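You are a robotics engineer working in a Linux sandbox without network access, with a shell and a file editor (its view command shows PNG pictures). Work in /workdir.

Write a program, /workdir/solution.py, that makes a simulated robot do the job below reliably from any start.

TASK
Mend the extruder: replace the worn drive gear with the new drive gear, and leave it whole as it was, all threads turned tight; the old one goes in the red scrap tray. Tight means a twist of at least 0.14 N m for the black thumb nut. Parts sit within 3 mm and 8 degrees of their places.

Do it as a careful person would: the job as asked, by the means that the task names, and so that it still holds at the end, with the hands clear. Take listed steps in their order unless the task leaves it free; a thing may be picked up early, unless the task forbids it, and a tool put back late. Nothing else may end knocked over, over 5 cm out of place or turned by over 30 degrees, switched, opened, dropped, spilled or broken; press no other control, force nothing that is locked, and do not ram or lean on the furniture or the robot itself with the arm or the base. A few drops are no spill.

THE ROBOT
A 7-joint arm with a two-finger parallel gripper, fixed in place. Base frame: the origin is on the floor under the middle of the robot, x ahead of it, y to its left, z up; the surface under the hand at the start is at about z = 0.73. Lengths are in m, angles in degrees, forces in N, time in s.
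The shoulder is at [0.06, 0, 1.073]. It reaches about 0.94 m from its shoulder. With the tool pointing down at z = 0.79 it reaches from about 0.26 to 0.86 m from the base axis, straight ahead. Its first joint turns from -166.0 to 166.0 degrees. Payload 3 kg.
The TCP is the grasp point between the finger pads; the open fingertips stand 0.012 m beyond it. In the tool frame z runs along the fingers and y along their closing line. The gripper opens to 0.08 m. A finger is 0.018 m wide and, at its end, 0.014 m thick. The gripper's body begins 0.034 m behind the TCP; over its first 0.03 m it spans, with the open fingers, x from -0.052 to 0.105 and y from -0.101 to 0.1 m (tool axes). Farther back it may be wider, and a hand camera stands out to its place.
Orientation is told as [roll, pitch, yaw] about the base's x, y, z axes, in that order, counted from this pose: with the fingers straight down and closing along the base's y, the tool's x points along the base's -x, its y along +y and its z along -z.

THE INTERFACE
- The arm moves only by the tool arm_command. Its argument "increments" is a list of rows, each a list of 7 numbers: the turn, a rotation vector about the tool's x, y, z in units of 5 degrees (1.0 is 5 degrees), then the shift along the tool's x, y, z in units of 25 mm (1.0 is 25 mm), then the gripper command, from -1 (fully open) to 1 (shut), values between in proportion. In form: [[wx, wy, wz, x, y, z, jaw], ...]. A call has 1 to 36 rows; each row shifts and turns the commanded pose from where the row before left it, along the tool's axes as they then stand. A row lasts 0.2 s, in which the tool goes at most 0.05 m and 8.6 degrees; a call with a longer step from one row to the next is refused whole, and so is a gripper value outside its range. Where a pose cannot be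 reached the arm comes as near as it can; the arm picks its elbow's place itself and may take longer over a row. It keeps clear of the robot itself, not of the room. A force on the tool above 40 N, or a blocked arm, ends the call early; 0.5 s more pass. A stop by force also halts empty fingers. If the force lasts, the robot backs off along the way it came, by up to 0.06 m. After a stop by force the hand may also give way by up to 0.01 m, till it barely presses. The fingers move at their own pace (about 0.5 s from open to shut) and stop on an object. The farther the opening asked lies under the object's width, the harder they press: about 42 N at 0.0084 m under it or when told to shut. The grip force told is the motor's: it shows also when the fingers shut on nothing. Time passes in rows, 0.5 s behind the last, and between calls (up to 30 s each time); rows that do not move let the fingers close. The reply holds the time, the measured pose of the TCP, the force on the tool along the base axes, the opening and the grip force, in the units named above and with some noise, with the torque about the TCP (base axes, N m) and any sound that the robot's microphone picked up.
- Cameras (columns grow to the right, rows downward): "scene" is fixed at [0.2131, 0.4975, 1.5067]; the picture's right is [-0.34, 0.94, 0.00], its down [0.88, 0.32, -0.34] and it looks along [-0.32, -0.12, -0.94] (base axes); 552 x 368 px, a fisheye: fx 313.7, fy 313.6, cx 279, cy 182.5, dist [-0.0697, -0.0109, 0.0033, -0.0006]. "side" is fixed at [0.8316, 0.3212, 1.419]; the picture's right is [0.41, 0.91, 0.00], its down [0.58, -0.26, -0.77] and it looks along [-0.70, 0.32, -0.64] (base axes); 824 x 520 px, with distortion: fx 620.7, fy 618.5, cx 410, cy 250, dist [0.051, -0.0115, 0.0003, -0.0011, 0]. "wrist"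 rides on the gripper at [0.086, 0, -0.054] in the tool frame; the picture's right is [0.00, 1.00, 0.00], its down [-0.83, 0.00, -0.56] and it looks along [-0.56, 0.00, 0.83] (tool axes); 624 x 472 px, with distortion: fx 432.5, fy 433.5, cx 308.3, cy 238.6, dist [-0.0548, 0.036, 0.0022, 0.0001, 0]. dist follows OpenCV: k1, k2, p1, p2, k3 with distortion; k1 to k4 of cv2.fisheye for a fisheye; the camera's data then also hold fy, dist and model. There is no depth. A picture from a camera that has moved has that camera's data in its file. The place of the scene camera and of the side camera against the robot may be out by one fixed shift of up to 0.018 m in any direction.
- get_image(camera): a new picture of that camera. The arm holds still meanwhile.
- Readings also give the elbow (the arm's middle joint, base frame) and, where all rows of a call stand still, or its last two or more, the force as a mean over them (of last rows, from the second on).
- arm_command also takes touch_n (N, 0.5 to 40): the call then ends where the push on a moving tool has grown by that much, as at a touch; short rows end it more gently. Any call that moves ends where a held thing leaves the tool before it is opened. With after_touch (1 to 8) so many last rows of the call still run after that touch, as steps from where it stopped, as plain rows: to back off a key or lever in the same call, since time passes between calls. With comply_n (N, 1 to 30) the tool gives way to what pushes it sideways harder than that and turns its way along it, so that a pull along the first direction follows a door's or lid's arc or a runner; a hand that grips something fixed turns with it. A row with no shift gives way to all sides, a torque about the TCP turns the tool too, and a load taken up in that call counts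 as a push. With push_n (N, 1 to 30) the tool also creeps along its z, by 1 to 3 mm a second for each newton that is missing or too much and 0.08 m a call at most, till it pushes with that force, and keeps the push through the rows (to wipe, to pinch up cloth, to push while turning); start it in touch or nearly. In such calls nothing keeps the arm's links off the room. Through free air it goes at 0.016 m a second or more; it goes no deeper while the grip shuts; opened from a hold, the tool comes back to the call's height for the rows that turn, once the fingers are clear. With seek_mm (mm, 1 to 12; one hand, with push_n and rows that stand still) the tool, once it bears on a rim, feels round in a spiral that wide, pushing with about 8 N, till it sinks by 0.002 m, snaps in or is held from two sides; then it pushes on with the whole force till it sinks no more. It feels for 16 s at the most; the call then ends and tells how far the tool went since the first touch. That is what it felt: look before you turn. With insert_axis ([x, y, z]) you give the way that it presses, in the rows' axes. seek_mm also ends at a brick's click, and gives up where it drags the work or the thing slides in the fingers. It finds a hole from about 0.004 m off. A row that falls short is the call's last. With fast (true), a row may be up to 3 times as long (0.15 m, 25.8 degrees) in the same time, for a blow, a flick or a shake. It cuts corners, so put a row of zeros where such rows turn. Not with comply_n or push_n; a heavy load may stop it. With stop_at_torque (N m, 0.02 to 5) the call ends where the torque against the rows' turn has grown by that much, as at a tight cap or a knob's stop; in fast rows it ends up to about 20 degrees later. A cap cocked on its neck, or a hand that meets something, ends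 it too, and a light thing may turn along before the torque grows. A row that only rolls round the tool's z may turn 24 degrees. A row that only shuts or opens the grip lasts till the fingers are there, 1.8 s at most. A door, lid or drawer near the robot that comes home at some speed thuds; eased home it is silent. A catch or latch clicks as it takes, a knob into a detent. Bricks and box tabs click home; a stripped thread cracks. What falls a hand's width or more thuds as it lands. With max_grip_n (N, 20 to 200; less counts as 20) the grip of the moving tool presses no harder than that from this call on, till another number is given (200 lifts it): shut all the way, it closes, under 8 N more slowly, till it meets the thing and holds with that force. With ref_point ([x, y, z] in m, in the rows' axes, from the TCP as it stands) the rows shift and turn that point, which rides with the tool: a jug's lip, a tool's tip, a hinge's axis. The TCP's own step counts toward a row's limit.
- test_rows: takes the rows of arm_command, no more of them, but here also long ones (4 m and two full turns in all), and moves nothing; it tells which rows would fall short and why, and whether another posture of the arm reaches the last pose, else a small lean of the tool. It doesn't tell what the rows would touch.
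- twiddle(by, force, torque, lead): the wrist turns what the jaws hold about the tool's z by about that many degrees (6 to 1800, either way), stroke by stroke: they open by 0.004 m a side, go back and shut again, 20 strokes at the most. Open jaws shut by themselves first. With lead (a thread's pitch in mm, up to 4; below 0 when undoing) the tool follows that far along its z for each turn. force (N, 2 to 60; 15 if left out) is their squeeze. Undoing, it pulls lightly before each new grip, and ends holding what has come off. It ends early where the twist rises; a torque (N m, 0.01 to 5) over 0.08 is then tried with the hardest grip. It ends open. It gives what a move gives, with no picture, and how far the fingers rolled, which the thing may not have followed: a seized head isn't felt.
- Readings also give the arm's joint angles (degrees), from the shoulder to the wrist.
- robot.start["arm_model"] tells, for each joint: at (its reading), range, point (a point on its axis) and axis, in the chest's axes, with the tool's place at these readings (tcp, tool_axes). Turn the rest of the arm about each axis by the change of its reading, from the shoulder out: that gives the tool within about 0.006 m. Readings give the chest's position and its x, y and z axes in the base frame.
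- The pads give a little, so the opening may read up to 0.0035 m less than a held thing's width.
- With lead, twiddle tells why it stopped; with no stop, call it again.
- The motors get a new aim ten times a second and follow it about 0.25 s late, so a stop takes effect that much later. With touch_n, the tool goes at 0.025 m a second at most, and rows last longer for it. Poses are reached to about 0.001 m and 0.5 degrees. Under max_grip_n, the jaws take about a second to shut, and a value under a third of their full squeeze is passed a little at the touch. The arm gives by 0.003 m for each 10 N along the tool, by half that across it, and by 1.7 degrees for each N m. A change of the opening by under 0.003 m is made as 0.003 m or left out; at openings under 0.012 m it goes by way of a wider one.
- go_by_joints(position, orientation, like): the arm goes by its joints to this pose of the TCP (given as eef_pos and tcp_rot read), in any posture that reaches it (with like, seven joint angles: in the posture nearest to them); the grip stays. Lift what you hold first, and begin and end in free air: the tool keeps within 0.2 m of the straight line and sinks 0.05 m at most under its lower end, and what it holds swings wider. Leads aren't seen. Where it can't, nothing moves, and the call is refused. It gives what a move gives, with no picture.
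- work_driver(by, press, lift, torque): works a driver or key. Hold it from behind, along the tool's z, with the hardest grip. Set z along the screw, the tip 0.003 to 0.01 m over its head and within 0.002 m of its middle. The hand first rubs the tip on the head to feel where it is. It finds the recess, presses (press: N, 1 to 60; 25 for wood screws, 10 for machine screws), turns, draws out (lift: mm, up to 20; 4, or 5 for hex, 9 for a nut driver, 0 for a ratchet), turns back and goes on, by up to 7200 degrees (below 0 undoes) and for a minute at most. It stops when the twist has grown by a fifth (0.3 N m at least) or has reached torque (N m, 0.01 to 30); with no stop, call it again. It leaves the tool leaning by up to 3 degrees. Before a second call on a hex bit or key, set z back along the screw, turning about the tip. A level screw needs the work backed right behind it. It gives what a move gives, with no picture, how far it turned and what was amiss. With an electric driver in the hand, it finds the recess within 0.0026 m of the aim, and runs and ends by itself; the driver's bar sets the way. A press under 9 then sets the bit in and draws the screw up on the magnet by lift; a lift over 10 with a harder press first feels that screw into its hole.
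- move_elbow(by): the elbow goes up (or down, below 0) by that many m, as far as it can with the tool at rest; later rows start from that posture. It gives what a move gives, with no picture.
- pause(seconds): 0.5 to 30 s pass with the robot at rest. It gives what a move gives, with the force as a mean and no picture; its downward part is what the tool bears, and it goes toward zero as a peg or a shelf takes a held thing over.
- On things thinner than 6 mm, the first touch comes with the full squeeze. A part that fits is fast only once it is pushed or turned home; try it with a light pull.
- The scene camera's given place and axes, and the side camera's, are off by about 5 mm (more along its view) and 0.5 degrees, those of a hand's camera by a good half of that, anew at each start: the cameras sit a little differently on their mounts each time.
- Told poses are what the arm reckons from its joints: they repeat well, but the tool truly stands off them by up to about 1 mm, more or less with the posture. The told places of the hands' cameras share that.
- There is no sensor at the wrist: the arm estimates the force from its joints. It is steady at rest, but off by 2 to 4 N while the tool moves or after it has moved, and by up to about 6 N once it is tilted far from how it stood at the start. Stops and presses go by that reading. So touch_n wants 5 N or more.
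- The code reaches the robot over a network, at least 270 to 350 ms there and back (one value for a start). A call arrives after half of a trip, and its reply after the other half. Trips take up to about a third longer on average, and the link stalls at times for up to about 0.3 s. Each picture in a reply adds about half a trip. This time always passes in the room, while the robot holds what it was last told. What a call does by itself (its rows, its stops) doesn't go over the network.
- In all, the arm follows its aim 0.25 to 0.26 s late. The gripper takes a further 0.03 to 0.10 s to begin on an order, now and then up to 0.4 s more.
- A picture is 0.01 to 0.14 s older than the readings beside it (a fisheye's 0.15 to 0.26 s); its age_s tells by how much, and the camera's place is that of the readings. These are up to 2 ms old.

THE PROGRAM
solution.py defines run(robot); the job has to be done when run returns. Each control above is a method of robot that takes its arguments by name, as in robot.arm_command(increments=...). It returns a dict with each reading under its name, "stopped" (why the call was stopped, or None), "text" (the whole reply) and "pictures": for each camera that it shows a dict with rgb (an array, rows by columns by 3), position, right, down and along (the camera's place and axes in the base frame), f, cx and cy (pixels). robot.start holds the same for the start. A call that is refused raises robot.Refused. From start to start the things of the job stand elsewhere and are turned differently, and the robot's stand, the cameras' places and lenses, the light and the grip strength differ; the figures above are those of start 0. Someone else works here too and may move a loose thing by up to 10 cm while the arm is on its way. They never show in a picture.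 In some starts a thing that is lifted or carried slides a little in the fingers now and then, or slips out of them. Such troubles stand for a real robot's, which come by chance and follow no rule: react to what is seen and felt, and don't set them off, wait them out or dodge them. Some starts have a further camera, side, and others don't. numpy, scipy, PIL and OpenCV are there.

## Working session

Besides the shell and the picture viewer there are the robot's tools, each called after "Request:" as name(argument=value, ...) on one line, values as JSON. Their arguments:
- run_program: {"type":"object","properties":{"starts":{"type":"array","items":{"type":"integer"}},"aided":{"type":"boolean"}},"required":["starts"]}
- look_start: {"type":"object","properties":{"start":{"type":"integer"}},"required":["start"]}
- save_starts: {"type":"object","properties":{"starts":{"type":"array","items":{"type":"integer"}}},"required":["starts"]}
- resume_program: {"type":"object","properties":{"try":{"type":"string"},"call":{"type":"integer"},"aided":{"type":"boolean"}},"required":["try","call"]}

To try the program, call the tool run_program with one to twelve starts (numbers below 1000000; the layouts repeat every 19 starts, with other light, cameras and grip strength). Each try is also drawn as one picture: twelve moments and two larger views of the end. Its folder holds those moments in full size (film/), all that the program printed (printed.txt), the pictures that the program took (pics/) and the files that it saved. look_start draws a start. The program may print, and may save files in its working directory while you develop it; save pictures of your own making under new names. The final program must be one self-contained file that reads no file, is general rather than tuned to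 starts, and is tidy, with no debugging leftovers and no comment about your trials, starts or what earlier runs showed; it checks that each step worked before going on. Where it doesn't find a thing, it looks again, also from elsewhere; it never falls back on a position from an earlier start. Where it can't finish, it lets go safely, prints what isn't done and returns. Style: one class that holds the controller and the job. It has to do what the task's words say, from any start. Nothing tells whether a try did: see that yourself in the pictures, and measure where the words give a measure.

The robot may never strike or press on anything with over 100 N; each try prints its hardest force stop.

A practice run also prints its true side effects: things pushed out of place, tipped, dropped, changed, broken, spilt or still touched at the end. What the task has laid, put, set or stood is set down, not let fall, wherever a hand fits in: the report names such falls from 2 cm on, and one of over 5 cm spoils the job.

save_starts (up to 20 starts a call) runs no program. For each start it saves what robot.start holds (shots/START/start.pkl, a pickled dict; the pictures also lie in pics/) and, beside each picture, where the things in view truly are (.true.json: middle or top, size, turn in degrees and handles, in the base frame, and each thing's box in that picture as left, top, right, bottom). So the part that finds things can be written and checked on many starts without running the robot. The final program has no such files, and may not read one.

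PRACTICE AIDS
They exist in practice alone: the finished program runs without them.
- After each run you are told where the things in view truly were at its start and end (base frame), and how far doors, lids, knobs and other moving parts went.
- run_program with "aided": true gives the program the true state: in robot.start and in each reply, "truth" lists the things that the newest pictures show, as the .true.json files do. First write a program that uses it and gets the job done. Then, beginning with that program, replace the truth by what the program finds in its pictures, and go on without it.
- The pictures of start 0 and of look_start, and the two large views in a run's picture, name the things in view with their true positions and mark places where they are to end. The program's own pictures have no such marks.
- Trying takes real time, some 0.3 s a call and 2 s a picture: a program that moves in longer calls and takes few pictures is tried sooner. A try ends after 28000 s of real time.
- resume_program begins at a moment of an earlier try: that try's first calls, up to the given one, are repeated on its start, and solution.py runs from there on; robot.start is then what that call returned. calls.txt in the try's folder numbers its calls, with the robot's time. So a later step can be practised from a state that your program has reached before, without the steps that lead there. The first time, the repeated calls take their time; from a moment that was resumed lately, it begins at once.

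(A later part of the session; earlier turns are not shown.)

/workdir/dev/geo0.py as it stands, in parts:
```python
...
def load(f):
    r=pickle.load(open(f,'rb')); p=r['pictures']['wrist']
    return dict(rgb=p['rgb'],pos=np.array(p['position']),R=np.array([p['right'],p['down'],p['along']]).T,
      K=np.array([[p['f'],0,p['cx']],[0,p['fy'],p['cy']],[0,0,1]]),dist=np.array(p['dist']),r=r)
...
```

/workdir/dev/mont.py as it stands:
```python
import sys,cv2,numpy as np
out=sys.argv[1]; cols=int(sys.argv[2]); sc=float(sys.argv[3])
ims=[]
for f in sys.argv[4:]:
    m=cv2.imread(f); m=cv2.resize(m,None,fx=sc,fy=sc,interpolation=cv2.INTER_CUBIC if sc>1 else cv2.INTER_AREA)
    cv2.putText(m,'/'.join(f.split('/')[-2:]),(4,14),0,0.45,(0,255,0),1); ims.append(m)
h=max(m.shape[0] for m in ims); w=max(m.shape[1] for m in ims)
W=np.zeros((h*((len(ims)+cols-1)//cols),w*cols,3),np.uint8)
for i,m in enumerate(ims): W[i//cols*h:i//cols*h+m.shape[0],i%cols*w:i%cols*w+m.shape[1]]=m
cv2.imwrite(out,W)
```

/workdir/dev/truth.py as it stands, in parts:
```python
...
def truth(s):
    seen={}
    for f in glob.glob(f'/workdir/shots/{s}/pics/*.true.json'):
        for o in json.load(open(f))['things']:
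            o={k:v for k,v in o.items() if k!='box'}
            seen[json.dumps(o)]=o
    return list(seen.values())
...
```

View /workdir/dev/a.png

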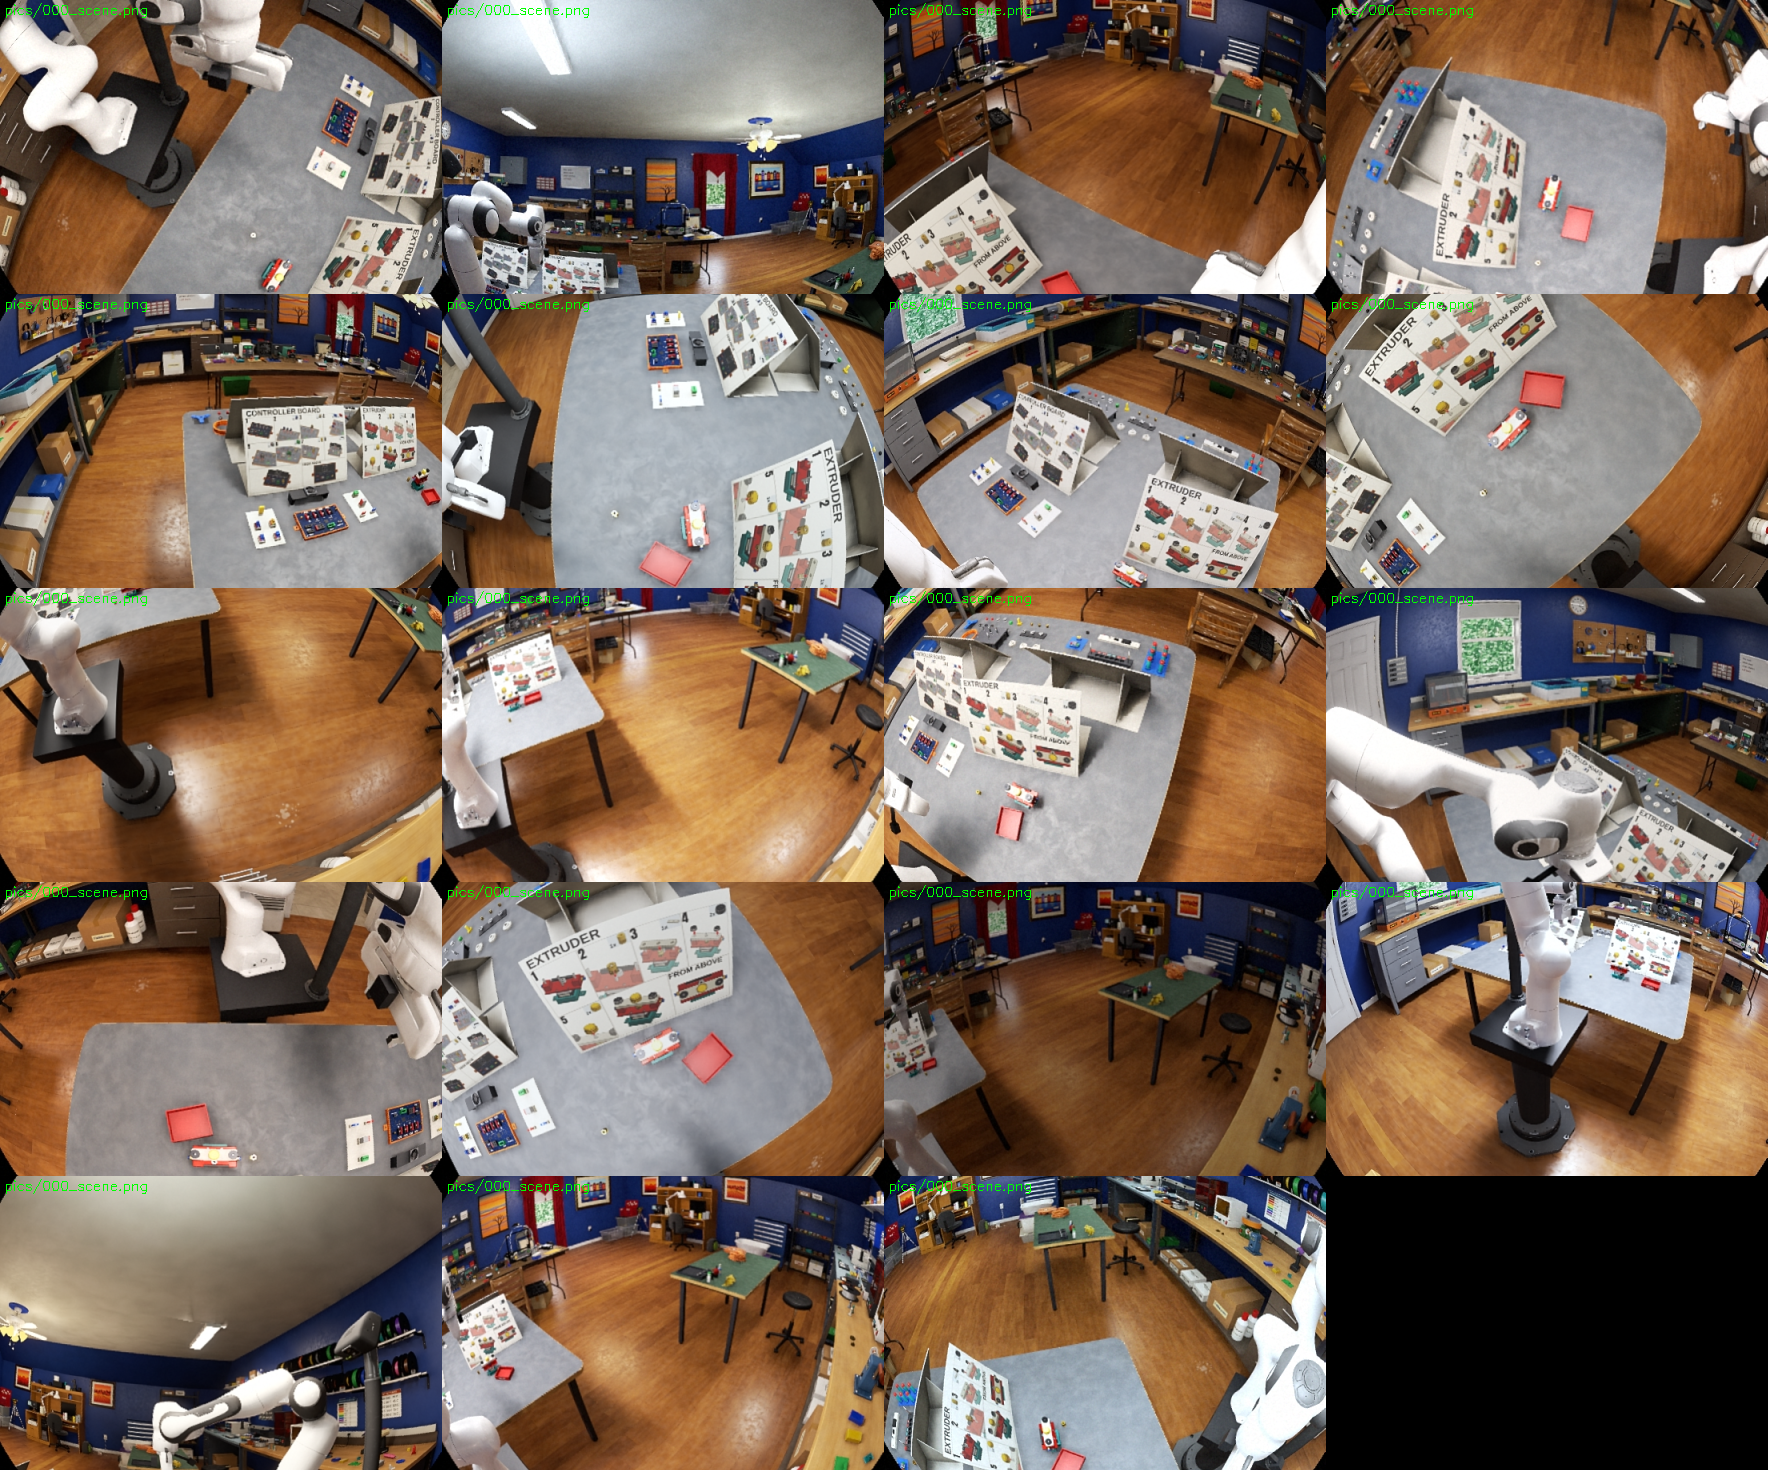

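View /workdir/dev/b.png

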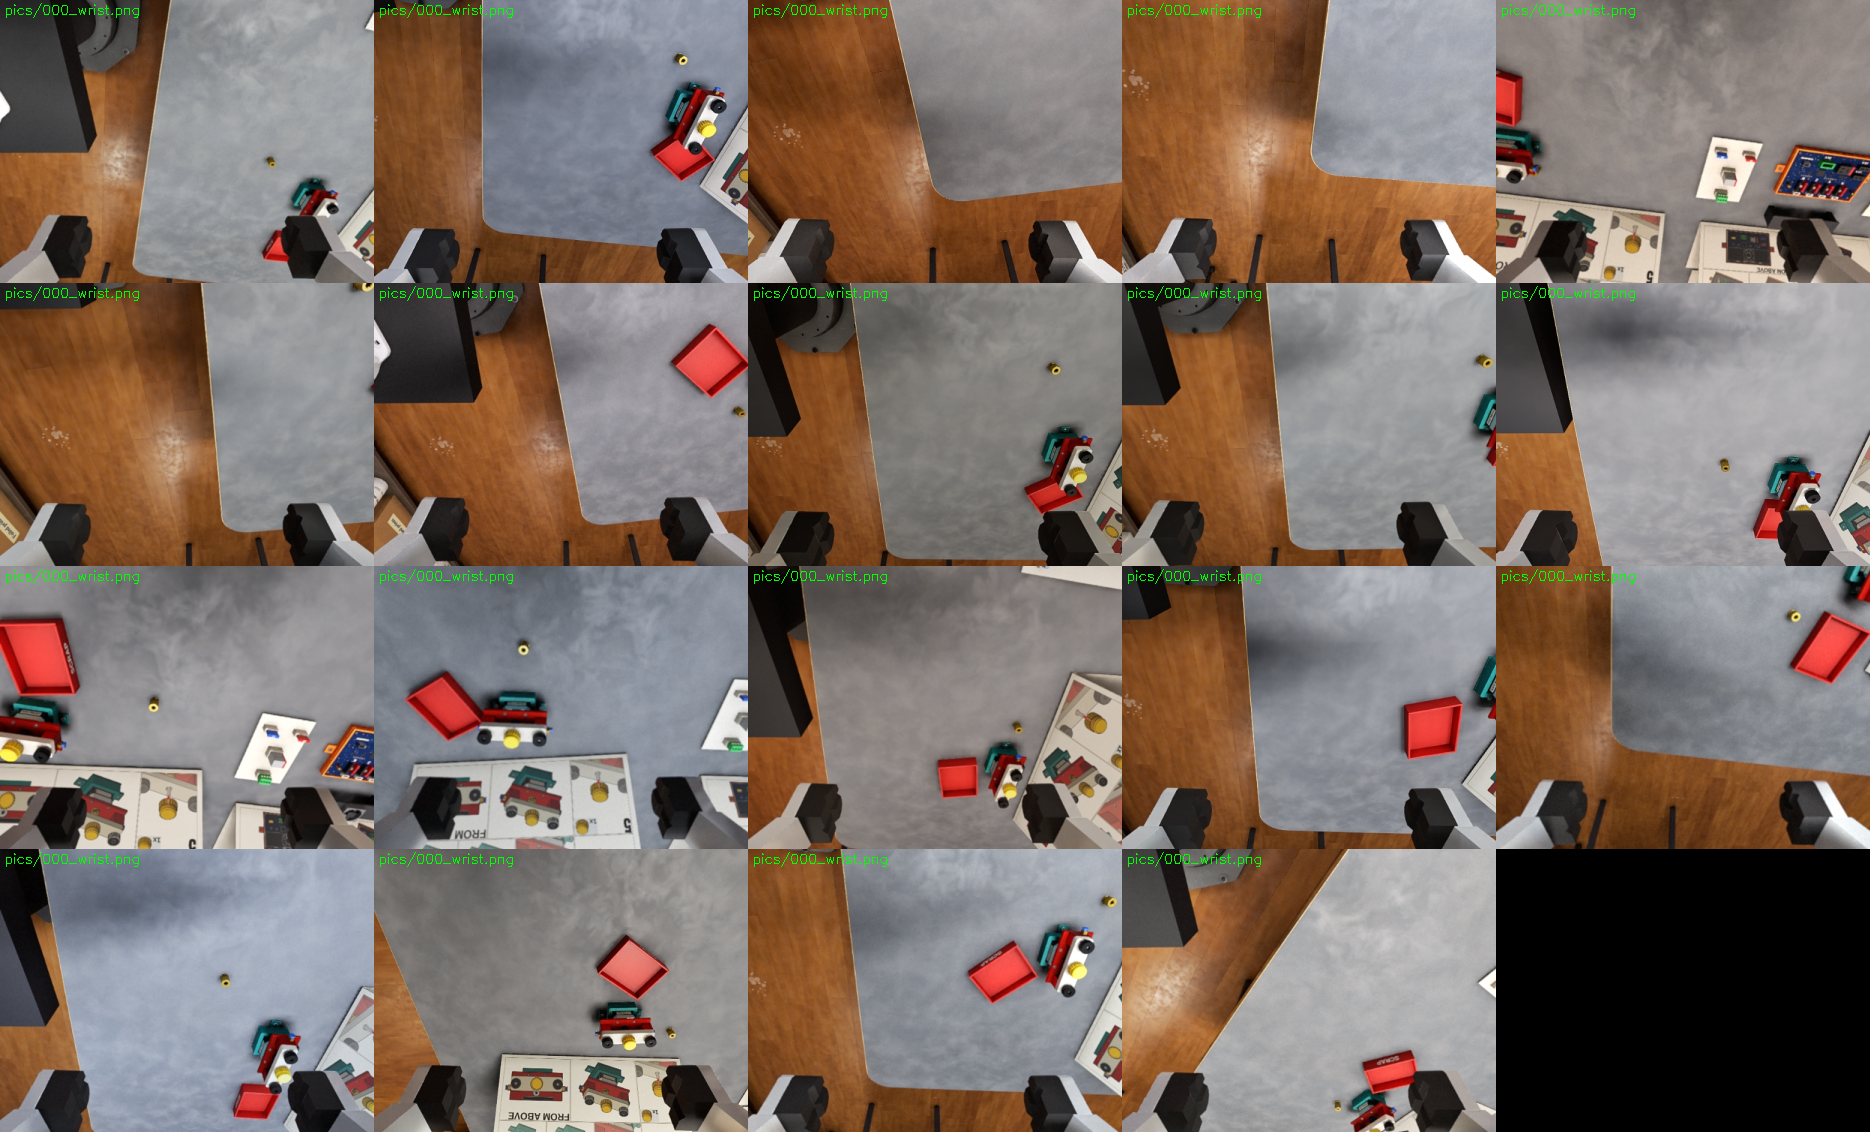

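```bash
cd /workdir && ls runs/006_start0/pics | head -12; cat runs/006_start0/pics/*wrist.json | head -c 900; echo; for r in 008 009 010 011 012; do echo == $r; wc -l runs/${r}_start0/printed.txt; done; cat dev/e7.py; cut -c1-220 runs/010_start0/printed.txt | head -70
```

```text
075_wrist.json
075_wrist.png
078_wrist.json
078_wrist.png
079_wrist.json
079_wrist.png
084_wrist.json
084_wrist.png
085_wrist.json
085_wrist.png
088_wrist.json
088_wrist.png
{"position": [0.3068, 0.767, 0.884], "right": [0.9861, 0.1664, 0.0038], "down": [0.1351, -0.8138, 0.5652], "along": [0.097, -0.5568, -0.825], "f": 432.5, "cx": 308.3, "cy": 238.6, "fy": 433.5, "dist": [-0.0548, 0.036, 0.0022, 0.0001, 0], "model": "radial", "age_s": 0.035}{"position": [0.4069, 0.6656, 0.9144], "right": [-0.1919, -0.9815, -0.0005], "down": [-0.8112, 0.1582, 0.5629], "along": [-0.5525, 0.1085, -0.8265], "f": 432.5, "cx": 308.3, "cy": 238.6, "fy": 433.5, "dist": [-0.0548, 0.036, 0.0022, 0.0001, 0], "model": "radial", "age_s": 0.034}{"position": [0.4069, 0.6657, 0.9146], "right": [-0.1911, -0.9816, -0.0007], "down": [-0.8114, 0.1575, 0.5628], "along": [-0.5524, 0.1082, -0.8265], "f": 432.5, "cx": 308.3, "cy": 238.6, "fy": 433.5, "dist": [-0.0548, 0.036, 0.0022, 0.0001, 0], "model": "radial", "age_s": 0.034}{"position": [0.3793, 0.5193, 0.7983], "right": [-0.1912, -0.9815, -0.
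== 008
50 runs/008_start0/printed.txt
== 009
84 runs/009_start0/printed.txt
== 010
15 runs/010_start0/printed.txt
== 011
33 runs/011_start0/printed.txt
== 012
19 runs/012_start0/printed.txt
def run(robot):
    b=B(robot); b.jaw=1
    C=np.array([0.2837,0.6898,0.801]); ey=-11
    R9=tool_rot(ey+90)
    quiet=lambda tag:None
    show=b.show
    def gear(): return [(o['centre'],o['tilt']) for o in b.last['truth'] if 'new' in o['name']]
    for dx,dy in [(0,0),(0,-0.5),(0,-1),(0,-1.5),(0,-2),(0.5,-1),(-0.5,-1),(1,-1),(-1,-1),(1.5,-1),(-1.5,-1),(0,0.5),(0,1),(0,-2.5),(0,-3)]:
        T=np.array([C[0]+dx/1000,C[1]+dy/1000,0.])
        b.show=quiet
        b.move(T+[0,0,0.845],R9,step=0.005)
        b.move(T+[0,0,0.842],R9,step=0.002)
        b.move(T+[0,0,0.839],R9,step=0.002)
        p0=b.p
        b.move(b.p-[0,0,0.012],b.R,step=0.001,touch_n=6)
        l=b.last
        print('off',dx,dy,'before',np.round((p0-C)[:2]*1000,1),'after',np.round((b.p-C)[:2]*1000,1),'z',b.p[2],'F',l['ft_force'],(l['stopped'] or '')[:20],gear())
        b.move(b.p+[0,0,0.012],b.R,step=0.003)
    b.snap('g_end')
off 0 0 before [0.1 0.1] after [ 0.  -0.1] z 0.8353 F [-0.5, -2.0, 1.5] stopped in row 9: th [([0.284, 0.691, 0.826], 0)]
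off 0 -0.5 before [ 0.1 -0.5] after [ 0.2 -0.3] z 0.8348 F [-1.3, -0.1, 0.0] stopped in row 9: th [([0.284, 0.69, 0.826], 1)]
off 0 -1 before [-0.3 -1.1] after [-0.6 -1.3] z 0.8268 F [-0.5, -1.5, 0.4]  [([0.283, 0.69, 0.818], 1)]
off 0 -1.5 before [ 0.3 -1.5] after [-0.1 -1.3] z 0.8274 F [-0.2, -2.1, -0.3]  [([0.284, 0.689, 0.819], 1)]
off 0 -2 before [ 0.3 -2.1] after [-0.2 -1.6] z 0.8275 F [-1.0, 0.6, 1.1]  [([0.284, 0.689, 0.819], 0)]
off 0.5 -1 before [ 1.4 -0.1] after [ 1.1 -0.7] z 0.8352 F [0.2, -0.7, 0.8] stopped in row 9: th [([0.285, 0.69, 0.827], 0)]
off -0.5 -1 before [-1.4 -0.6] after [-0.5 -0.6] z 0.8348 F [-0.6, -0.9, 0.8] stopped in row 10: t [([0.283, 0.69, 0.826], 0)]
off 1 -1 before [ 0.7 -0.6] after [ 0.7 -0.6] z 0.835 F [-2.5, -2.6, -0.3] stopped in row 9: th [([0.285, 0.69, 0.826], 0)]
off -1 -1 before [-1.2 -0.6] after [-0.6 -0.8] z 0.8346 F [0.0, -0.9, 2.4] stopped in row 9: th [([0.283, 0.69, 0.826], 0)]
off 1.5 -1 before [ 0.9 -1.1] after [ 0.7 -1.1] z 0.8348 F [-0.8, -2.0, 0.1] stopped in row 9: th [([0.284, 0.69, 0.826], 0)]
off -1.5 -1 before [-2.5 -1.4] after [-1.3 -0.9] z 0.8352 F [-0.3, -1.2, 0.0] stopped in row 9: th [([0.283, 0.69, 0.827], 0)]
off 0 0.5 before [ 0.1 -0.3] after [ 0.3 -0.5] z 0.835 F [1.3, -3.2, -0.5] stopped in row 10: t [([0.284, 0.69, 0.826], 0)]
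off 0 1 before [0.2 1. ] after [0.1 1. ] z 0.8359 F [-0.2, -0.7, -0.2] stopped in row 8: th [([0.284, 0.692, 0.827], 0)]
off 0 -2.5 before [-0.6 -2.5] after [ 0.  -1.5] z 0.8285 F [0.0, 2.6, 3.0]  [([0.284, 0.689, 0.82], 0)]
off 0 -3 before [ 0.1 -2.6] after [-0.2 -1.8] z 0.8282 F [-1.0, 2.0, 1.6]  [([0.284, 0.689, 0.819], 1)]
```

```bash
cd /workdir && python - <<'E'
import pickle,numpy as np
for s in range(19):
    d=pickle.load(open(f'shots/{s}/start.pkl','rb'))
    import sys; sys.path.insert(0,'dev')
    from truth import *
    c=get(truth(s),'extruder cover')[0]['centre']
    p=d['eef_pos']
    print(s,p,d['tcp_rot'],'az hand %.0f ext %.0f'%(np.degrees(np.arctan2(p[1],p[0]-.06)),np.degrees(np.arctan2(c[1],c[0]-.06))),'r %.2f'%np.hypot(p[0]-.06,p[1]), d['chest position'] if 'chest position' in d else '', np.round(d['pictures']['scene']['position'],2), np.round(d['pictures']['side']['position'],2))
print(d.keys()); print(d['text']); print(d['arm_model'])
E
```

```text
0 [-0.0527, 0.4112, 1.0999] [0.0, 0.0, -0.1] az hand 105 ext 72 r 0.43 [-0.0001, -0.0, 1.0729] [0.21 0.5  1.51] [0.83 0.32 1.42]
1 [0.2002, 0.4893, 1.1118] [0.0, 0.0, 0.0] az hand 74 ext 70 r 0.51 [0.0, 0.0, 1.0731] [ 0.41 -0.63  1.53] [0.83 0.33 1.33]
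2 [0.2288, 0.429, 1.0347] [0.0, 0.0, 0.0] az hand 69 ext 91 r 0.46 [0.0, -0.0001, 1.0732] [0.06 0.51 1.36] [-0.49  0.34  1.37]
3 [0.4033, 0.2696, 1.0498] [0.0, 0.0, 0.0] az hand 38 ext 74 r 0.44 [-0.0, -0.0, 1.0731] [0.06 0.65 1.51] [-0.27  0.12  1.36]
4 [0.3634, -0.1022, 1.0568] [0.0, 0.0, 0.0] az hand -19 ext -40 r 0.32 [-0.0, -0.0, 1.073] [0.24 0.64 1.36] [ 0.19 -0.81  1.41]
5 [0.1957, 0.339, 1.0146] [0.1, -0.2, 0.1] az hand 68 ext 82 r 0.37 [0.0, -0.0001, 1.0731] [0.21 0.65 1.35] [-0.35  0.38  1.35]
6 [0.0174, 0.3763, 1.1061] [0.0, 0.0, -0.1] az hand 96 ext 89 r 0.38 [-0.0001, -0.0001, 1.0729] [0.21 0.51 1.51] [0.78 0.38 1.37]
7 [-0.0388, 0.4941, 1.0853] [0.1, 0.0, 0.0] az hand 101 ext 80 r 0.50 [0.0001, 0.0001, 1.0729] [0.22 0.65 1.35] [0.71 0.43 1.45]
8 [0.0417, 0.4448, 1.0527] [0.0, 0.1, -0.1] az hand 92 ext 82 r 0.45 [0.0, -0.0, 1.0731] [ 0.4  -0.49  1.35] [0.63 0.34 1.42]
9 [0.0124, 0.3983, 1.0211] [0.0, 0.0, 0.0] az hand 97 ext 71 r 0.40 [0.0, 0.0002, 1.073] [ 0.41 -0.64  1.35] [0.66 0.16 1.56]
10 [0.3854, -0.1362, 1.0112] [0.0, 0.0, -0.1] az hand -23 ext -37 r 0.35 [0.0001, -0.0001, 1.0727] [ 0.41 -0.65  1.51] [ 0.05 -0.73  1.37]
11 [0.4254, -0.2337, 1.0391] [-0.1, -0.1, 0.0] az hand -33 ext -30 r 0.43 [-0.0, -0.0002, 1.0729] [ 0.23 -0.48  1.52] [ 0.1  -0.85  1.3 ]
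12 [-0.0716, 0.4737, 1.0647] [-0.1, 0.0, 0.1] az hand 106 ext 75 r 0.49 [-0.0001, -0.0, 1.073] [0.22 0.64 1.35] [0.6  0.05 1.34]
13 [0.1643, 0.4158, 1.0181] [0.0, 0.0, -0.1] az hand 76 ext 75 r 0.43 [0.0001, -0.0, 1.073] [0.22 0.65 1.35] [0.63 0.13 1.39]
14 [0.2987, 0.4734, 1.1003] [0.0, 0.0, -0.1] az hand 63 ext 76 r 0.53 [0.0, -0.0001, 1.0731] [ 0.24 -0.64  1.52] [0.59 0.08 1.29]
15 [-0.0627, 0.4661, 1.0345] [0.0, 0.0, 0.1] az hand 105 ext 78 r 0.48 [-0.0001, -0.0, 1.0731] [ 0.39 -0.64  1.35] [0.69 0.19 1.46]
16 [0.3475, -0.2542, 1.097] [0.1, 0.1, 0.1] az hand -41 ext -13 r 0.38 [0.0001, 0.0001, 1.0731] [0.39 0.63 1.37] [0.23 0.36 1.4 ]
17 [0.2183, 0.4682, 1.1111] [0.0, 0.0, 0.0] az hand 71 ext 69 r 0.49 [0.0001, -0.0, 1.073] [ 0.24 -0.49  1.52] [-0.18  0.28  1.33]
18 [0.0927, 0.3947, 1.0374] [0.0, 0.0, 0.0] az hand 85 ext 47 r 0.40 [0.0001, 0.0, 1.0731] [0.23 0.64 1.51] [ 0.68 -0.03  1.56]
dict_keys(['stopped', 'text', 'time', 'eef_pos', 'tcp_rot', 'ft_force', 'wrist_torque', 'gripper_width', 'grip_force', 'joint angles', 'elbow', 'chest position', 'chest axes', 'pictures', 'arm_model'])
time: 0.0
eef_pos: [0.0927, 0.3947, 1.0374]
tcp_rot: [0.0, 0.0, 0.0]
ft_force: [0.0, -0.1, -0.1]
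wrist_torque: [0.0, 0.0, 0.0]
gripper_width: 0.08
grip_force: 0.1
joint angles: [73.8, -24.7, 11.1, 148.9, 5.6, 55.6, 80.8]
elbow: [0.028, -0.052, 1.3939]
chest position: [0.0001, 0.0, 1.0731]
chest axes: [[1.0, 0.0001, 0.0], [-0.0001, 1.0, 0.0], [0.0, 0.0, 1.0]]
{'at': [73.82, -24.73, 11.14, 148.88, 5.61, 55.57, 80.78], 'range': [[-164.0, 164.0], [-99.0, 99.0], [-164.0, 164.0], [6.0, 174.0], [-164.0, 164.0], [-33.0, 179.0], [-209.0, 119.0]], 'point': [[0.06, 0.0, 0.0], [0.06, 0.0, 0.0], [0.0232, -0.1269, 0.287], [0.0283, -0.0519, 0.3209], [0.0786, 0.3079, 0.1715], [0.0786, 0.3079, 0.1715], [0.0927, 0.3947, 0.0645]], 'axis': [[0.0, 0.0, 1.0], [-0.9604, 0.2786, 0.0], [-0.1165, -0.4017, 0.9083], [-0.9912, 0.1048, -0.0808], [0.1322, 0.8141, -0.5654], [-0.9871, 0.1602, -0.0001], [0.0001, 0.0, -1.0]], 'slides': [False, False, False, False, False, False, False], 'tcp': [0.0927, 0.3947, -0.0355], 'tool_axes': [[-1.0, 0.0, -0.0001], [0.0, 1.0, 0.0], [0.0001, 0.0, -1.0]]}
```

```bash
cd /workdir && cat dev/e6.py; cut -c1-250 runs/009_start0/printed.txt | head -90
```

```text
def run(robot):
    b=B(robot)
    def yawof():
        return [o['yaw'] for o in b.last['truth'] if 'nut' in o['name'] and o['centre'][2]>0.8]
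    def turn(d,n=1,quiet=False,**k):
        b.last=robot.arm_command(increments=[[0,0,d/5/n,0,0,0,b.jaw]]*n,**k)
        l=b.last
        if not quiet: print('turn',d,n,k,'yaw',l['tcp_rot'][2],'Tz',l['wrist_torque'][2],'F',l['ft_force'],'w',l['gripper_width'],(l['stopped'] or '')[:20],[x for x in l['text'].split('\n') if 'heard' in x],yawof())
    b.jaw=1-0.031/0.04
    b.move(b.p+[0,0,0.002])
    print('free'); 
    for X in (0.05,0.08,0.1,0.14,0.2):
        turn(-36,3,True); turn(36,36,stop_at_torque=X); b.move(b.p,tool_rot(146))
    for X in (0.1,0.14,0.2,0.25,0.3,0.35,0.4,0.5,0.14,0.2,0.25,0.3,0.35):
        b.jaw=1; turn(0,1,True)
        turn(-25,5)
        turn(54,36,stop_at_torque=X)
        b.jaw=1-0.031/0.04; turn(0,1,True); b.move(b.p,tool_rot(146),tag='  back'); print('  nut',yawof())
    for X in (0.14,0.2,0.3,0.5):
        b.jaw=1; turn(0,1,True)
        turn(-40,5)
        b.do('twiddle',by=200,force=20,lead=0.8,torque=X); print('  nut',yawof())
        b.jaw=1-0.031/0.04;b.move([b.p[0],b.p[1],0.8205],tool_rot(146),tag='  back')
move t 823.3 [0.3219, 0.6821, 0.8207] [-0.2, -0.4, 146.2] F [0.8, 0.1, -0.7] T [0.16, 0.26, -0.1] w 0.0313 0.0 j7 -62.6 
free
turn 36 36 {'stop_at_torque': 0.05} yaw 146.1 Tz -0.01 F [0.2, -2.7, 0.1] w 0.0313  [] [-87.0]
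move t 834.1 [0.3215, 0.6822, 0.8205] [-0.3, -0.2, 146.2] F [0.3, -2.5, 0.1] T [0.26, 0.05, -0.01] w 0.0313 0.1 j7 -62.5 
turn 36 36 {'stop_at_torque': 0.08} yaw 179.7 Tz 0.16 F [0.0, -2.0, 0.5] w 0.0313 stopped in row 3: th [] [-87.0]
move t 839.3 [0.3215, 0.6815, 0.8203] [0.3, 0.0, 146.0] F [-1.2, -2.5, -0.5] T [0.39, -0.08, 0.06] w 0.0313 0.0 j7 -62.6 
turn 36 36 {'stop_at_torque': 0.1} yaw 171.4 Tz 0.09 F [-1.1, -1.0, -0.8] w 0.0313 stopped in row 12: t [] [-87.0]
move t 846.1 [0.3225, 0.6822, 0.8203] [0.0, -0.3, 145.9] F [0.3, -1.3, 0.2] T [0.19, 0.19, 0.1] w 0.0313 0.0 j7 -62.7 
turn 36 36 {'stop_at_torque': 0.14} yaw 146.0 Tz 0.02 F [-1.1, -1.3, 0.1] w 0.0313  [] [-87.0]
move t 856.8 [0.3218, 0.6814, 0.8199] [0.2, 0.3, 146.1] F [-0.2, -0.4, -0.2] T [0.13, 0.17, -0.02] w 0.0313 0.1 j7 -62.7 
turn 36 36 {'stop_at_torque': 0.2} yaw 146.2 Tz 0.02 F [0.5, -0.1, 0.0] w 0.0313  [] [-87.0]
move t 867.6 [0.3216, 0.6817, 0.8198] [-0.3, -0.2, 145.8] F [0.1, -0.1, -0.1] T [0.12, 0.06, -0.01] w 0.0313 0.1 j7 -62.6 
turn -25 5 {} yaw 171.0 Tz -0.09 F [3.0, 2.1, 0.4] w 0.0189  [] [-67.0]
turn 54 36 {'stop_at_torque': 0.1} yaw 168.1 Tz 0.02 F [1.3, -3.3, 0.6] w 0.0189 stopped in row 3: th [] [-70.0]
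  back t 875.5 [0.3225, 0.6822, 0.8207] [-0.1, 0.0, 146.0] F [-1.4, -3.2, -1.3] T [0.38, -0.06, -0.07] w 0.0309 0.1 j7 -63.0 
  nut [-70.0]
turn -25 5 {} yaw 171.1 Tz -0.08 F [-1.6, -2.7, 1.0] w 0.0189  [] [-45.0]
turn 54 36 {'stop_at_torque': 0.14} yaw 160.8 Tz 0.04 F [0.0, -3.5, 1.2] w 0.0189 stopped in row 9: th [] [-55.0]
  back t 884.6 [0.3218, 0.6812, 0.82] [0.0, 0.0, 145.7] F [-0.7, -3.3, 0.1] T [0.43, -0.01, 0.06] w 0.0309 0.0 j7 -62.7 
  nut [-55.0]
turn -25 5 {} yaw 170.9 Tz -0.06 F [-0.6, -1.4, -0.7] w 0.0187  [] [-30.0]
turn 54 36 {'stop_at_torque': 0.2} yaw 155.1 Tz 0.13 F [-0.5, -2.0, -1.0] w 0.0187 stopped in row 11: t [] [-46.0]
  back t 894.4 [0.3223, 0.6818, 0.82] [0.0, 0.0, 146.0] F [-0.6, -2.1, -0.4] T [0.34, 0.17, 0.15] w 0.0307 0.1 j7 -63.1 
  nut [-46.0]
turn -25 5 {} yaw 171.1 Tz 0.04 F [-0.9, -1.0, -0.8] w 0.0189  [] [-21.0]
turn 54 36 {'stop_at_torque': 0.25} yaw 117.3 Tz -0.03 F [0.0, -0.7, 0.5] w 0.0189  [] [-75.0]
  back t 909.1 [0.3224, 0.6819, 0.8201] [0.0, 0.0, 145.8] F [-0.5, -1.7, -0.5] T [0.29, 0.06, 0.11] w 0.0309 0.1 j7 -62.9 
  nut [-75.0]
turn -25 5 {} yaw 170.6 Tz 0.04 F [-0.4, -0.8, 0.1] w 0.0189  [] [-50.0]
turn 54 36 {'stop_at_torque': 0.3} yaw 126.1 Tz -0.09 F [0.2, -0.8, -1.2] w 0.0189 stopped in row 32: t [] [-84.0]
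  back t 923.6 [0.3217, 0.6822, 0.8203] [0.0, 0.1, 146.3] F [-0.7, -2.1, -0.4] T [0.46, -0.03, 0.04] w 0.0309 0.1 j7 -63.4 
  nut [-84.0]
turn -25 5 {} yaw 170.9 Tz 0.0 F [-0.1, -2.7, -0.4] w 0.0189  [] [-66.0]
turn 54 36 {'stop_at_torque': 0.35} yaw 151.5 Tz -0.03 F [-0.7, -2.7, 0.4] w 0.0189 stopped in row 14: t [] [-85.0]
  back t 934.6 [0.3218, 0.682, 0.8199] [0.1, 0.1, 146.1] F [-0.4, -2.1, -1.4] T [0.35, 0.03, 0.08] w 0.0309 0.0 j7 -63.3 
  nut [-85.0]
turn -25 5 {} yaw 170.8 Tz 0.07 F [0.0, -1.0, -0.3] w 0.0189  [] [-67.0]
turn 54 36 {'stop_at_torque': 0.4} yaw 117.5 Tz 0.19 F [0.0, -2.2, 0.1] w 0.0189  [] [-93.0]
  back t 949.3 [0.3215, 0.6823, 0.8201] [0.0, 0.1, 146.3] F [-0.9, -2.7, -2.0] T [0.48, -0.04, 0.02] w 0.0309 0.0 j7 -63.4 
  nut [-93.0]
turn -25 5 {} yaw 170.9 Tz 0.02 F [-0.1, -2.5, 0.4] w 0.0189  [] [-69.0]
turn 54 36 {'stop_at_torque': 0.5} yaw 117.4 Tz 0.09 F [-0.1, -1.9, 0.2] w 0.0189  [] [-93.0]
  back t 967.6 [0.3212, 0.6823, 0.8201] [0.0, 0.0, 146.3] F [0.6, -1.9, -0.3] T [0.28, 0.19, -0.15] w 0.0309 0.1 j7 -63.5 
  nut [-93.0]
turn -25 5 {} yaw 170.9 Tz -0.05 F [-2.0, -1.7, -1.4] w 0.0189  [] [-69.0]
turn 54 36 {'stop_at_torque': 0.14} yaw 162.3 Tz 0.02 F [0.0, -3.6, 0.0] w 0.0189 stopped in row 7: th [] [-77.0]
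  back t 976.9 [0.3215, 0.6822, 0.82] [0.0, 0.0, 145.9] F [0.3, -2.3, -1.1] T [0.35, 0.0, -0.15] w 0.0309 0.0 j7 -63.2 
  nut [-77.0]
turn -25 5 {} yaw 171.1 Tz 0.07 F [-0.9, -0.8, -0.6] w 0.0189  [] [-52.0]
turn 54 36 {'stop_at_torque': 0.2} yaw 128.4 Tz -0.17 F [-1.7, -0.1, -0.2] w 0.0189 stopped in row 30: t [] [-82.0]
  back t 991.1 [0.3214, 0.6826, 0.8202] [0.0, 0.1, 146.3] F [-1.0, -1.4, -0.8] T [0.34, 0.01, -0.12] w 0.0309 0.1 j7 -63.5 
  nut [-82.0]
turn -25 5 {} yaw 171.0 Tz -0.07 F [0.6, -3.5, -0.3] w 0.0189  [] [-65.0]
turn 54 36 {'stop_at_torque': 0.25} yaw 155.3 Tz -0.07 F [0.0, -3.0, -0.3] w 0.0189 stopped in row 12: t [] [-80.0]
  back t 1001.0 [0.3214, 0.682, 0.8197] [0.1, 0.0, 145.9] F [1.2, -2.2, 0.5] T [0.25, 0.29, 0.04] w 0.0309 0.1 j7 -63.2 
  nut [-80.0]
turn -25 5 {} yaw 170.9 Tz 0.01 F [-1.0, 0.1, 0.0] w 0.0189  [] [-56.0]
turn 54 36 {'stop_at_torque': 0.3} yaw 125.8 Tz 0.03 F [0.3, -1.8, -1.5] w 0.0189 stopped in row 31: t [] [-84.0]
  back t 1016.8 [0.3216, 0.6825, 0.8201] [0.0, 0.1, 146.5] F [0.8, -2.0, -1.2] T [0.35, 0.09, -0.11] w 0.0309 0.0 j7 -63.8 
  nut [-84.0]
turn -25 5 {} yaw 171.4 Tz -0.01 F [0.1, -0.6, -0.3] w 0.0189  [] [-66.0]
turn 54 36 {'stop_at_torque': 0.35} yaw 140.5 Tz -0.03 F [0.1, -0.9, -0.9] w 0.0189 stopped in row 22: t [] [-92.0]
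  back t 1029.5 [0.321, 0.6826, 0.8203] [0.0, 0.0, 146.2] F [1.2, -1.4, 0.9] T [0.27, 0.18, 0.05] w 0.0309 0.0 j7 -63.5 
  nut [-92.0]
turn -40 5 {} yaw -173.5 Tz 0.05 F [-3.2, -7.2, 0.4] w 0.0189  [] [-54.0]
twiddle{'by': 200, 'force': 20, 'lead': 0.8, 'torque': 0.14} t 1044.2 [0.3212, 0.682, 0.8205] [0.1, 0.0, 164.5] F [-0.3, -1.8, -2.9] T [0.24, 0.07, -0.08] w 0.03 0.1 j7 -80.6 the twist at the wrist rose to the torque asked for
      ['mean force: [-0.16, -1.82, -2.76]', 'fingers rolled: 12.0', 'strokes: 2', 'stopped: the twist at the wrist rose to the torque asked for']
  nut [-73.0]
  back t 1045.7 [0.3209, 0.6818, 0.8205] [0.1, -0.1, 146.1] F [-0.6, -1.4, -0.3] T [0.19, 0.05, -0.12] w 0.03 0.1 j7 -63.6 
turn -40 5 {} yaw -173.8 Tz -0.01 F [-0.5, -2.5, -0.9] w 0.0189  [] [-33.0]
twiddle{'by': 200, 'force': 20, 'lead': 0.8, 'torque': 0.2} t 1058.7 [0.3223, 0.6814, 0.8199] [0.1, -0.1, -13.9] F [0.1, -1.3, -1.2] T [0.26, 0.03, -0.07] w 0.0311 0.0 j7 82.1 
      ['mean force: [-0.12, -0.91, -1.31]', 'fingers rolled: 200.0', 'strokes: 2']
  nut [-80.0]
  back t 1064.2 [0.3221, 0.6816, 0.8199] [0.1, 0.2, 146.2] F [0.4, -1.1, -0.5] T [0.34, 0.02, 0.0] w 0.0311 0.0 j7 -63.4 
turn -40 5 {} yaw -174.0 Tz 0.05 F [0.1, 1.3, -1.6] w 0.0189  [] [-41.0]
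twiddle{'by': 200, 'force': 20, 'lead': 0.8, 'torque': 0.3} t 1077.9 [0.3225, 0.6816, 0.82] [0.0, 0.0, -14.3] F [-0.9, -1.4, -1.5] T [0.34, -0.05, 0.07] w 0.0311 0.0 j7 82.7 
      ['mean force: [-1.04, -1.4, -1.42]', 'fingers rolled: 200.0', 'strokes: 2']
  nut [-80.0]
  back t 1083.5 [0.3224, 0.6817, 0.8195] [0.2, 0.1, 146.3] F [-0.1, -0.9, -0.6] T [0.1, -0.02, 0.0] w 0.0311 0.0 j7 -63.5 
turn -40 5 {} yaw -173.8 Tz 0.09 F [-0.2, -2.8, -0.9] w 0.0189  [] [-41.0]
twiddle{'by': 200, 'force': 20, 'lead': 0.8, 'torque': 0.5} t 1095.1 [0.321, 0.6814, 0.8198] [0.1, 0.1, -13.6] F [0.4, -2.1, -1.6] T [0.29, 0.15, -0.07] w 0.0311 0.1 j7 82.3 
      ['mean force: [0.13, -1.39, -1.39]', 'fingers rolled: 200.0', 'strokes: 2']
  nut [-80.0]
  back t 1100.7 [0.3214, 0.6812, 0.8198] [0.1, 0.2, 146.2] F [-0.5, -2.3, -1.2] T [0.37, 0.09, -0.07] w 0.0311 0.0 j7 -63.0 
```

```bash
cd /workdir && cat dev/e9.py; cut -c1-330 runs/012_start0/printed.txt | head -20; python dev/mont.py dev/a.png 4 0.7 runs/007_start0/*_{grip,above,in}.png; ls runs/007_start0/*.png
```

```text
def run(robot):
    b=B(robot)
    C=np.array([0.2837,0.6898,0.801]); ey=-11
    ux=np.array([np.cos(np.radians(ey)),np.sin(np.radians(ey)),0]); uy=np.array([-ux[1],ux[0],0])
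    at=lambda x,y,z: np.array([C[0],C[1],z])+ux*x+uy*y
    # side views of the hand
    cam=robot.start['pictures']['side']; a=cam['along']; az=np.degrees(np.arctan2(a[1],a[0]))
    P=np.array([0.52,0.47,1.12])
    b.move([0.2,0.5,1.12],tool_rot(60))
    b.move(P,tool_rot(az-90,0,-38)); b.snap('h0','side')
    b.move(P,tool_rot(az,30,0)); b.snap('h1','side')
    b.move(P,tool_rot(az-90)); 
    show=b.show; b.show=lambda t:None
    # feel the hand's back (-x), front (+x) and flank against the knob (top 0.825, r 0.012)
    b.jaw=1-0.03/0.04
    def probe(yaw,xt,yt,tag):
        R=tool_rot(yaw)
        # knob under tool point (xt,yt)
        T=at(0,0,0)-R@np.array([xt,yt,0]); T[2]=0.87
        b.move([b.p[0],b.p[1],max(b.p[2],0.87)]); b.move(T,R)
        b.move([T[0],T[1],0.802],R,step=0.01,touch_n=8)
        if not b.last['stopped']: b.move([T[0],T[1],0.746],R,step=0.004,touch_n=6)
        l=b.last
        print(tag,xt,yt,'z',l['eef_pos'][2],'underside at',round(0.825-l['eef_pos'][2],4),(l['stopped'] or '')[:20],l['ft_force'],l['wrist_torque'])
    for x in (0.046,0.05,0.056,0.062,0.07): probe(ey+90,-x,0,'back')
    b.move([b.p[0],b.p[1],0.87])
    for y in (0.075,0.09,0.105,0.115): probe(ey+180,0,-y,'flank')
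    b.move([b.p[0],b.p[1],0.87])
    for x in (0.05,0.065,0.08,0.095,0.11,0.125): probe(ey+270,x,0,'front')
    b.move([b.p[0],b.p[1],0.87])
move t 2.6 [0.2001, 0.5, 1.1197] [0.0, 0.3, 60.3] F [-0.8, -0.5, 0.8] T [0.03, 0.1, -0.09] w 0.08 0.0 j7 13.2 
move t 5.7 [0.5202, 0.4692, 1.1211] [-38.0, -0.1, 65.2] F [-1.0, 0.2, 1.2] T [-0.04, 0.06, 0.18] w 0.08 0.0 j7 5.8 
move t 9.8 [0.5196, 0.4699, 1.1194] [-0.2, 29.8, 155.8] F [-0.5, -1.0, 0.6] T [0.27, 0.19, 0.14] w 0.08 0.0 j7 -89.7 
move t 14.2 [0.5199, 0.47, 1.1197] [-0.4, 0.2, 65.2] F [-1.2, -0.3, -1.2] T [0.14, 0.15, -0.11] w 0.08 0.1 j7 -19.3 
back -0.046 0 z 0.7802 underside at 0.0448 stopped in row 7: th [-2.1, -1.2, -1.0] [0.2, -0.09, 0.07]
back -0.05 0 z 0.78 underside at 0.045 stopped in row 7: th [-0.5, -1.7, 0.1] [0.22, 0.15, 0.06]
back -0.056 0 z 0.7798 underside at 0.0452 stopped in row 7: th [0.4, -2.5, 0.5] [0.21, 0.26, 0.07]
back -0.062 0 z 0.7792 underside at 0.0458 stopped in row 9: th [-0.2, -0.7, -0.1] [0.15, 0.07, 0.08]
back -0.07 0 z 0.7454 underside at 0.0796  [-1.8, -0.5, 1.2] [0.19, -0.17, 0.09]
flank 0 -0.075 z 0.7906 underside at 0.0344 stopped in row 5: th [-0.7, 0.0, 0.0] [0.13, 0.08, 0.11]
flank 0 -0.09 z 0.7903 underside at 0.0347 stopped in row 5: th [-1.5, -1.7, 4.0] [0.37, 0.01, 0.02]
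flank 0 -0.105 z 0.7879 underside at 0.0371 stopped in row 6: th [-1.3, -4.8, 1.8] [0.66, -0.08, 0.11]
flank 0 -0.115 z 0.7456 underside at 0.0794  [0.4, -1.0, 0.4] [0.18, 0.19, 0.05]
front 0.05 0 z 0.7478 underside at 0.0772 stopped in row 14: t [-0.6, -0.2, 0.8] [0.11, 0.11, 0.03]
front 0.065 0 z 0.7548 underside at 0.0702 stopped in row 14: t [-1.2, 0.6, 1.9] [0.28, -0.21, 0.12]
front 0.08 0 z 0.7699 underside at 0.0551 stopped in row 11: t [-0.1, -1.4, 3.7] [0.42, -0.03, 0.0]
front 0.095 0 z 0.7763 underside at 0.0487 stopped in row 8: th [-1.6, -1.7, 1.1] [0.37, -0.06, -0.02]
front 0.11 0 z 0.7696 underside at 0.0554 stopped in row 10: t [-1.6, -1.1, -0.1] [0.25, -0.08, -0.07]
front 0.125 0 z 0.7458 underside at 0.0792  [0.3, -0.6, 1.0] [0.19, 0.05, 0.1]
runs/007_start0/cover_above.png
runs/007_start0/cover_grip.png
runs/007_start0/cover_in.png
runs/007_start0/film.png
runs/007_start0/new_above.png
runs/007_start0/new_grip.png
runs/007_start0/new_in.png
runs/007_start0/new_left.png
runs/007_start0/nut_above.png
runs/007_start0/nut_grip.png
runs/007_start0/nut_in.png
```

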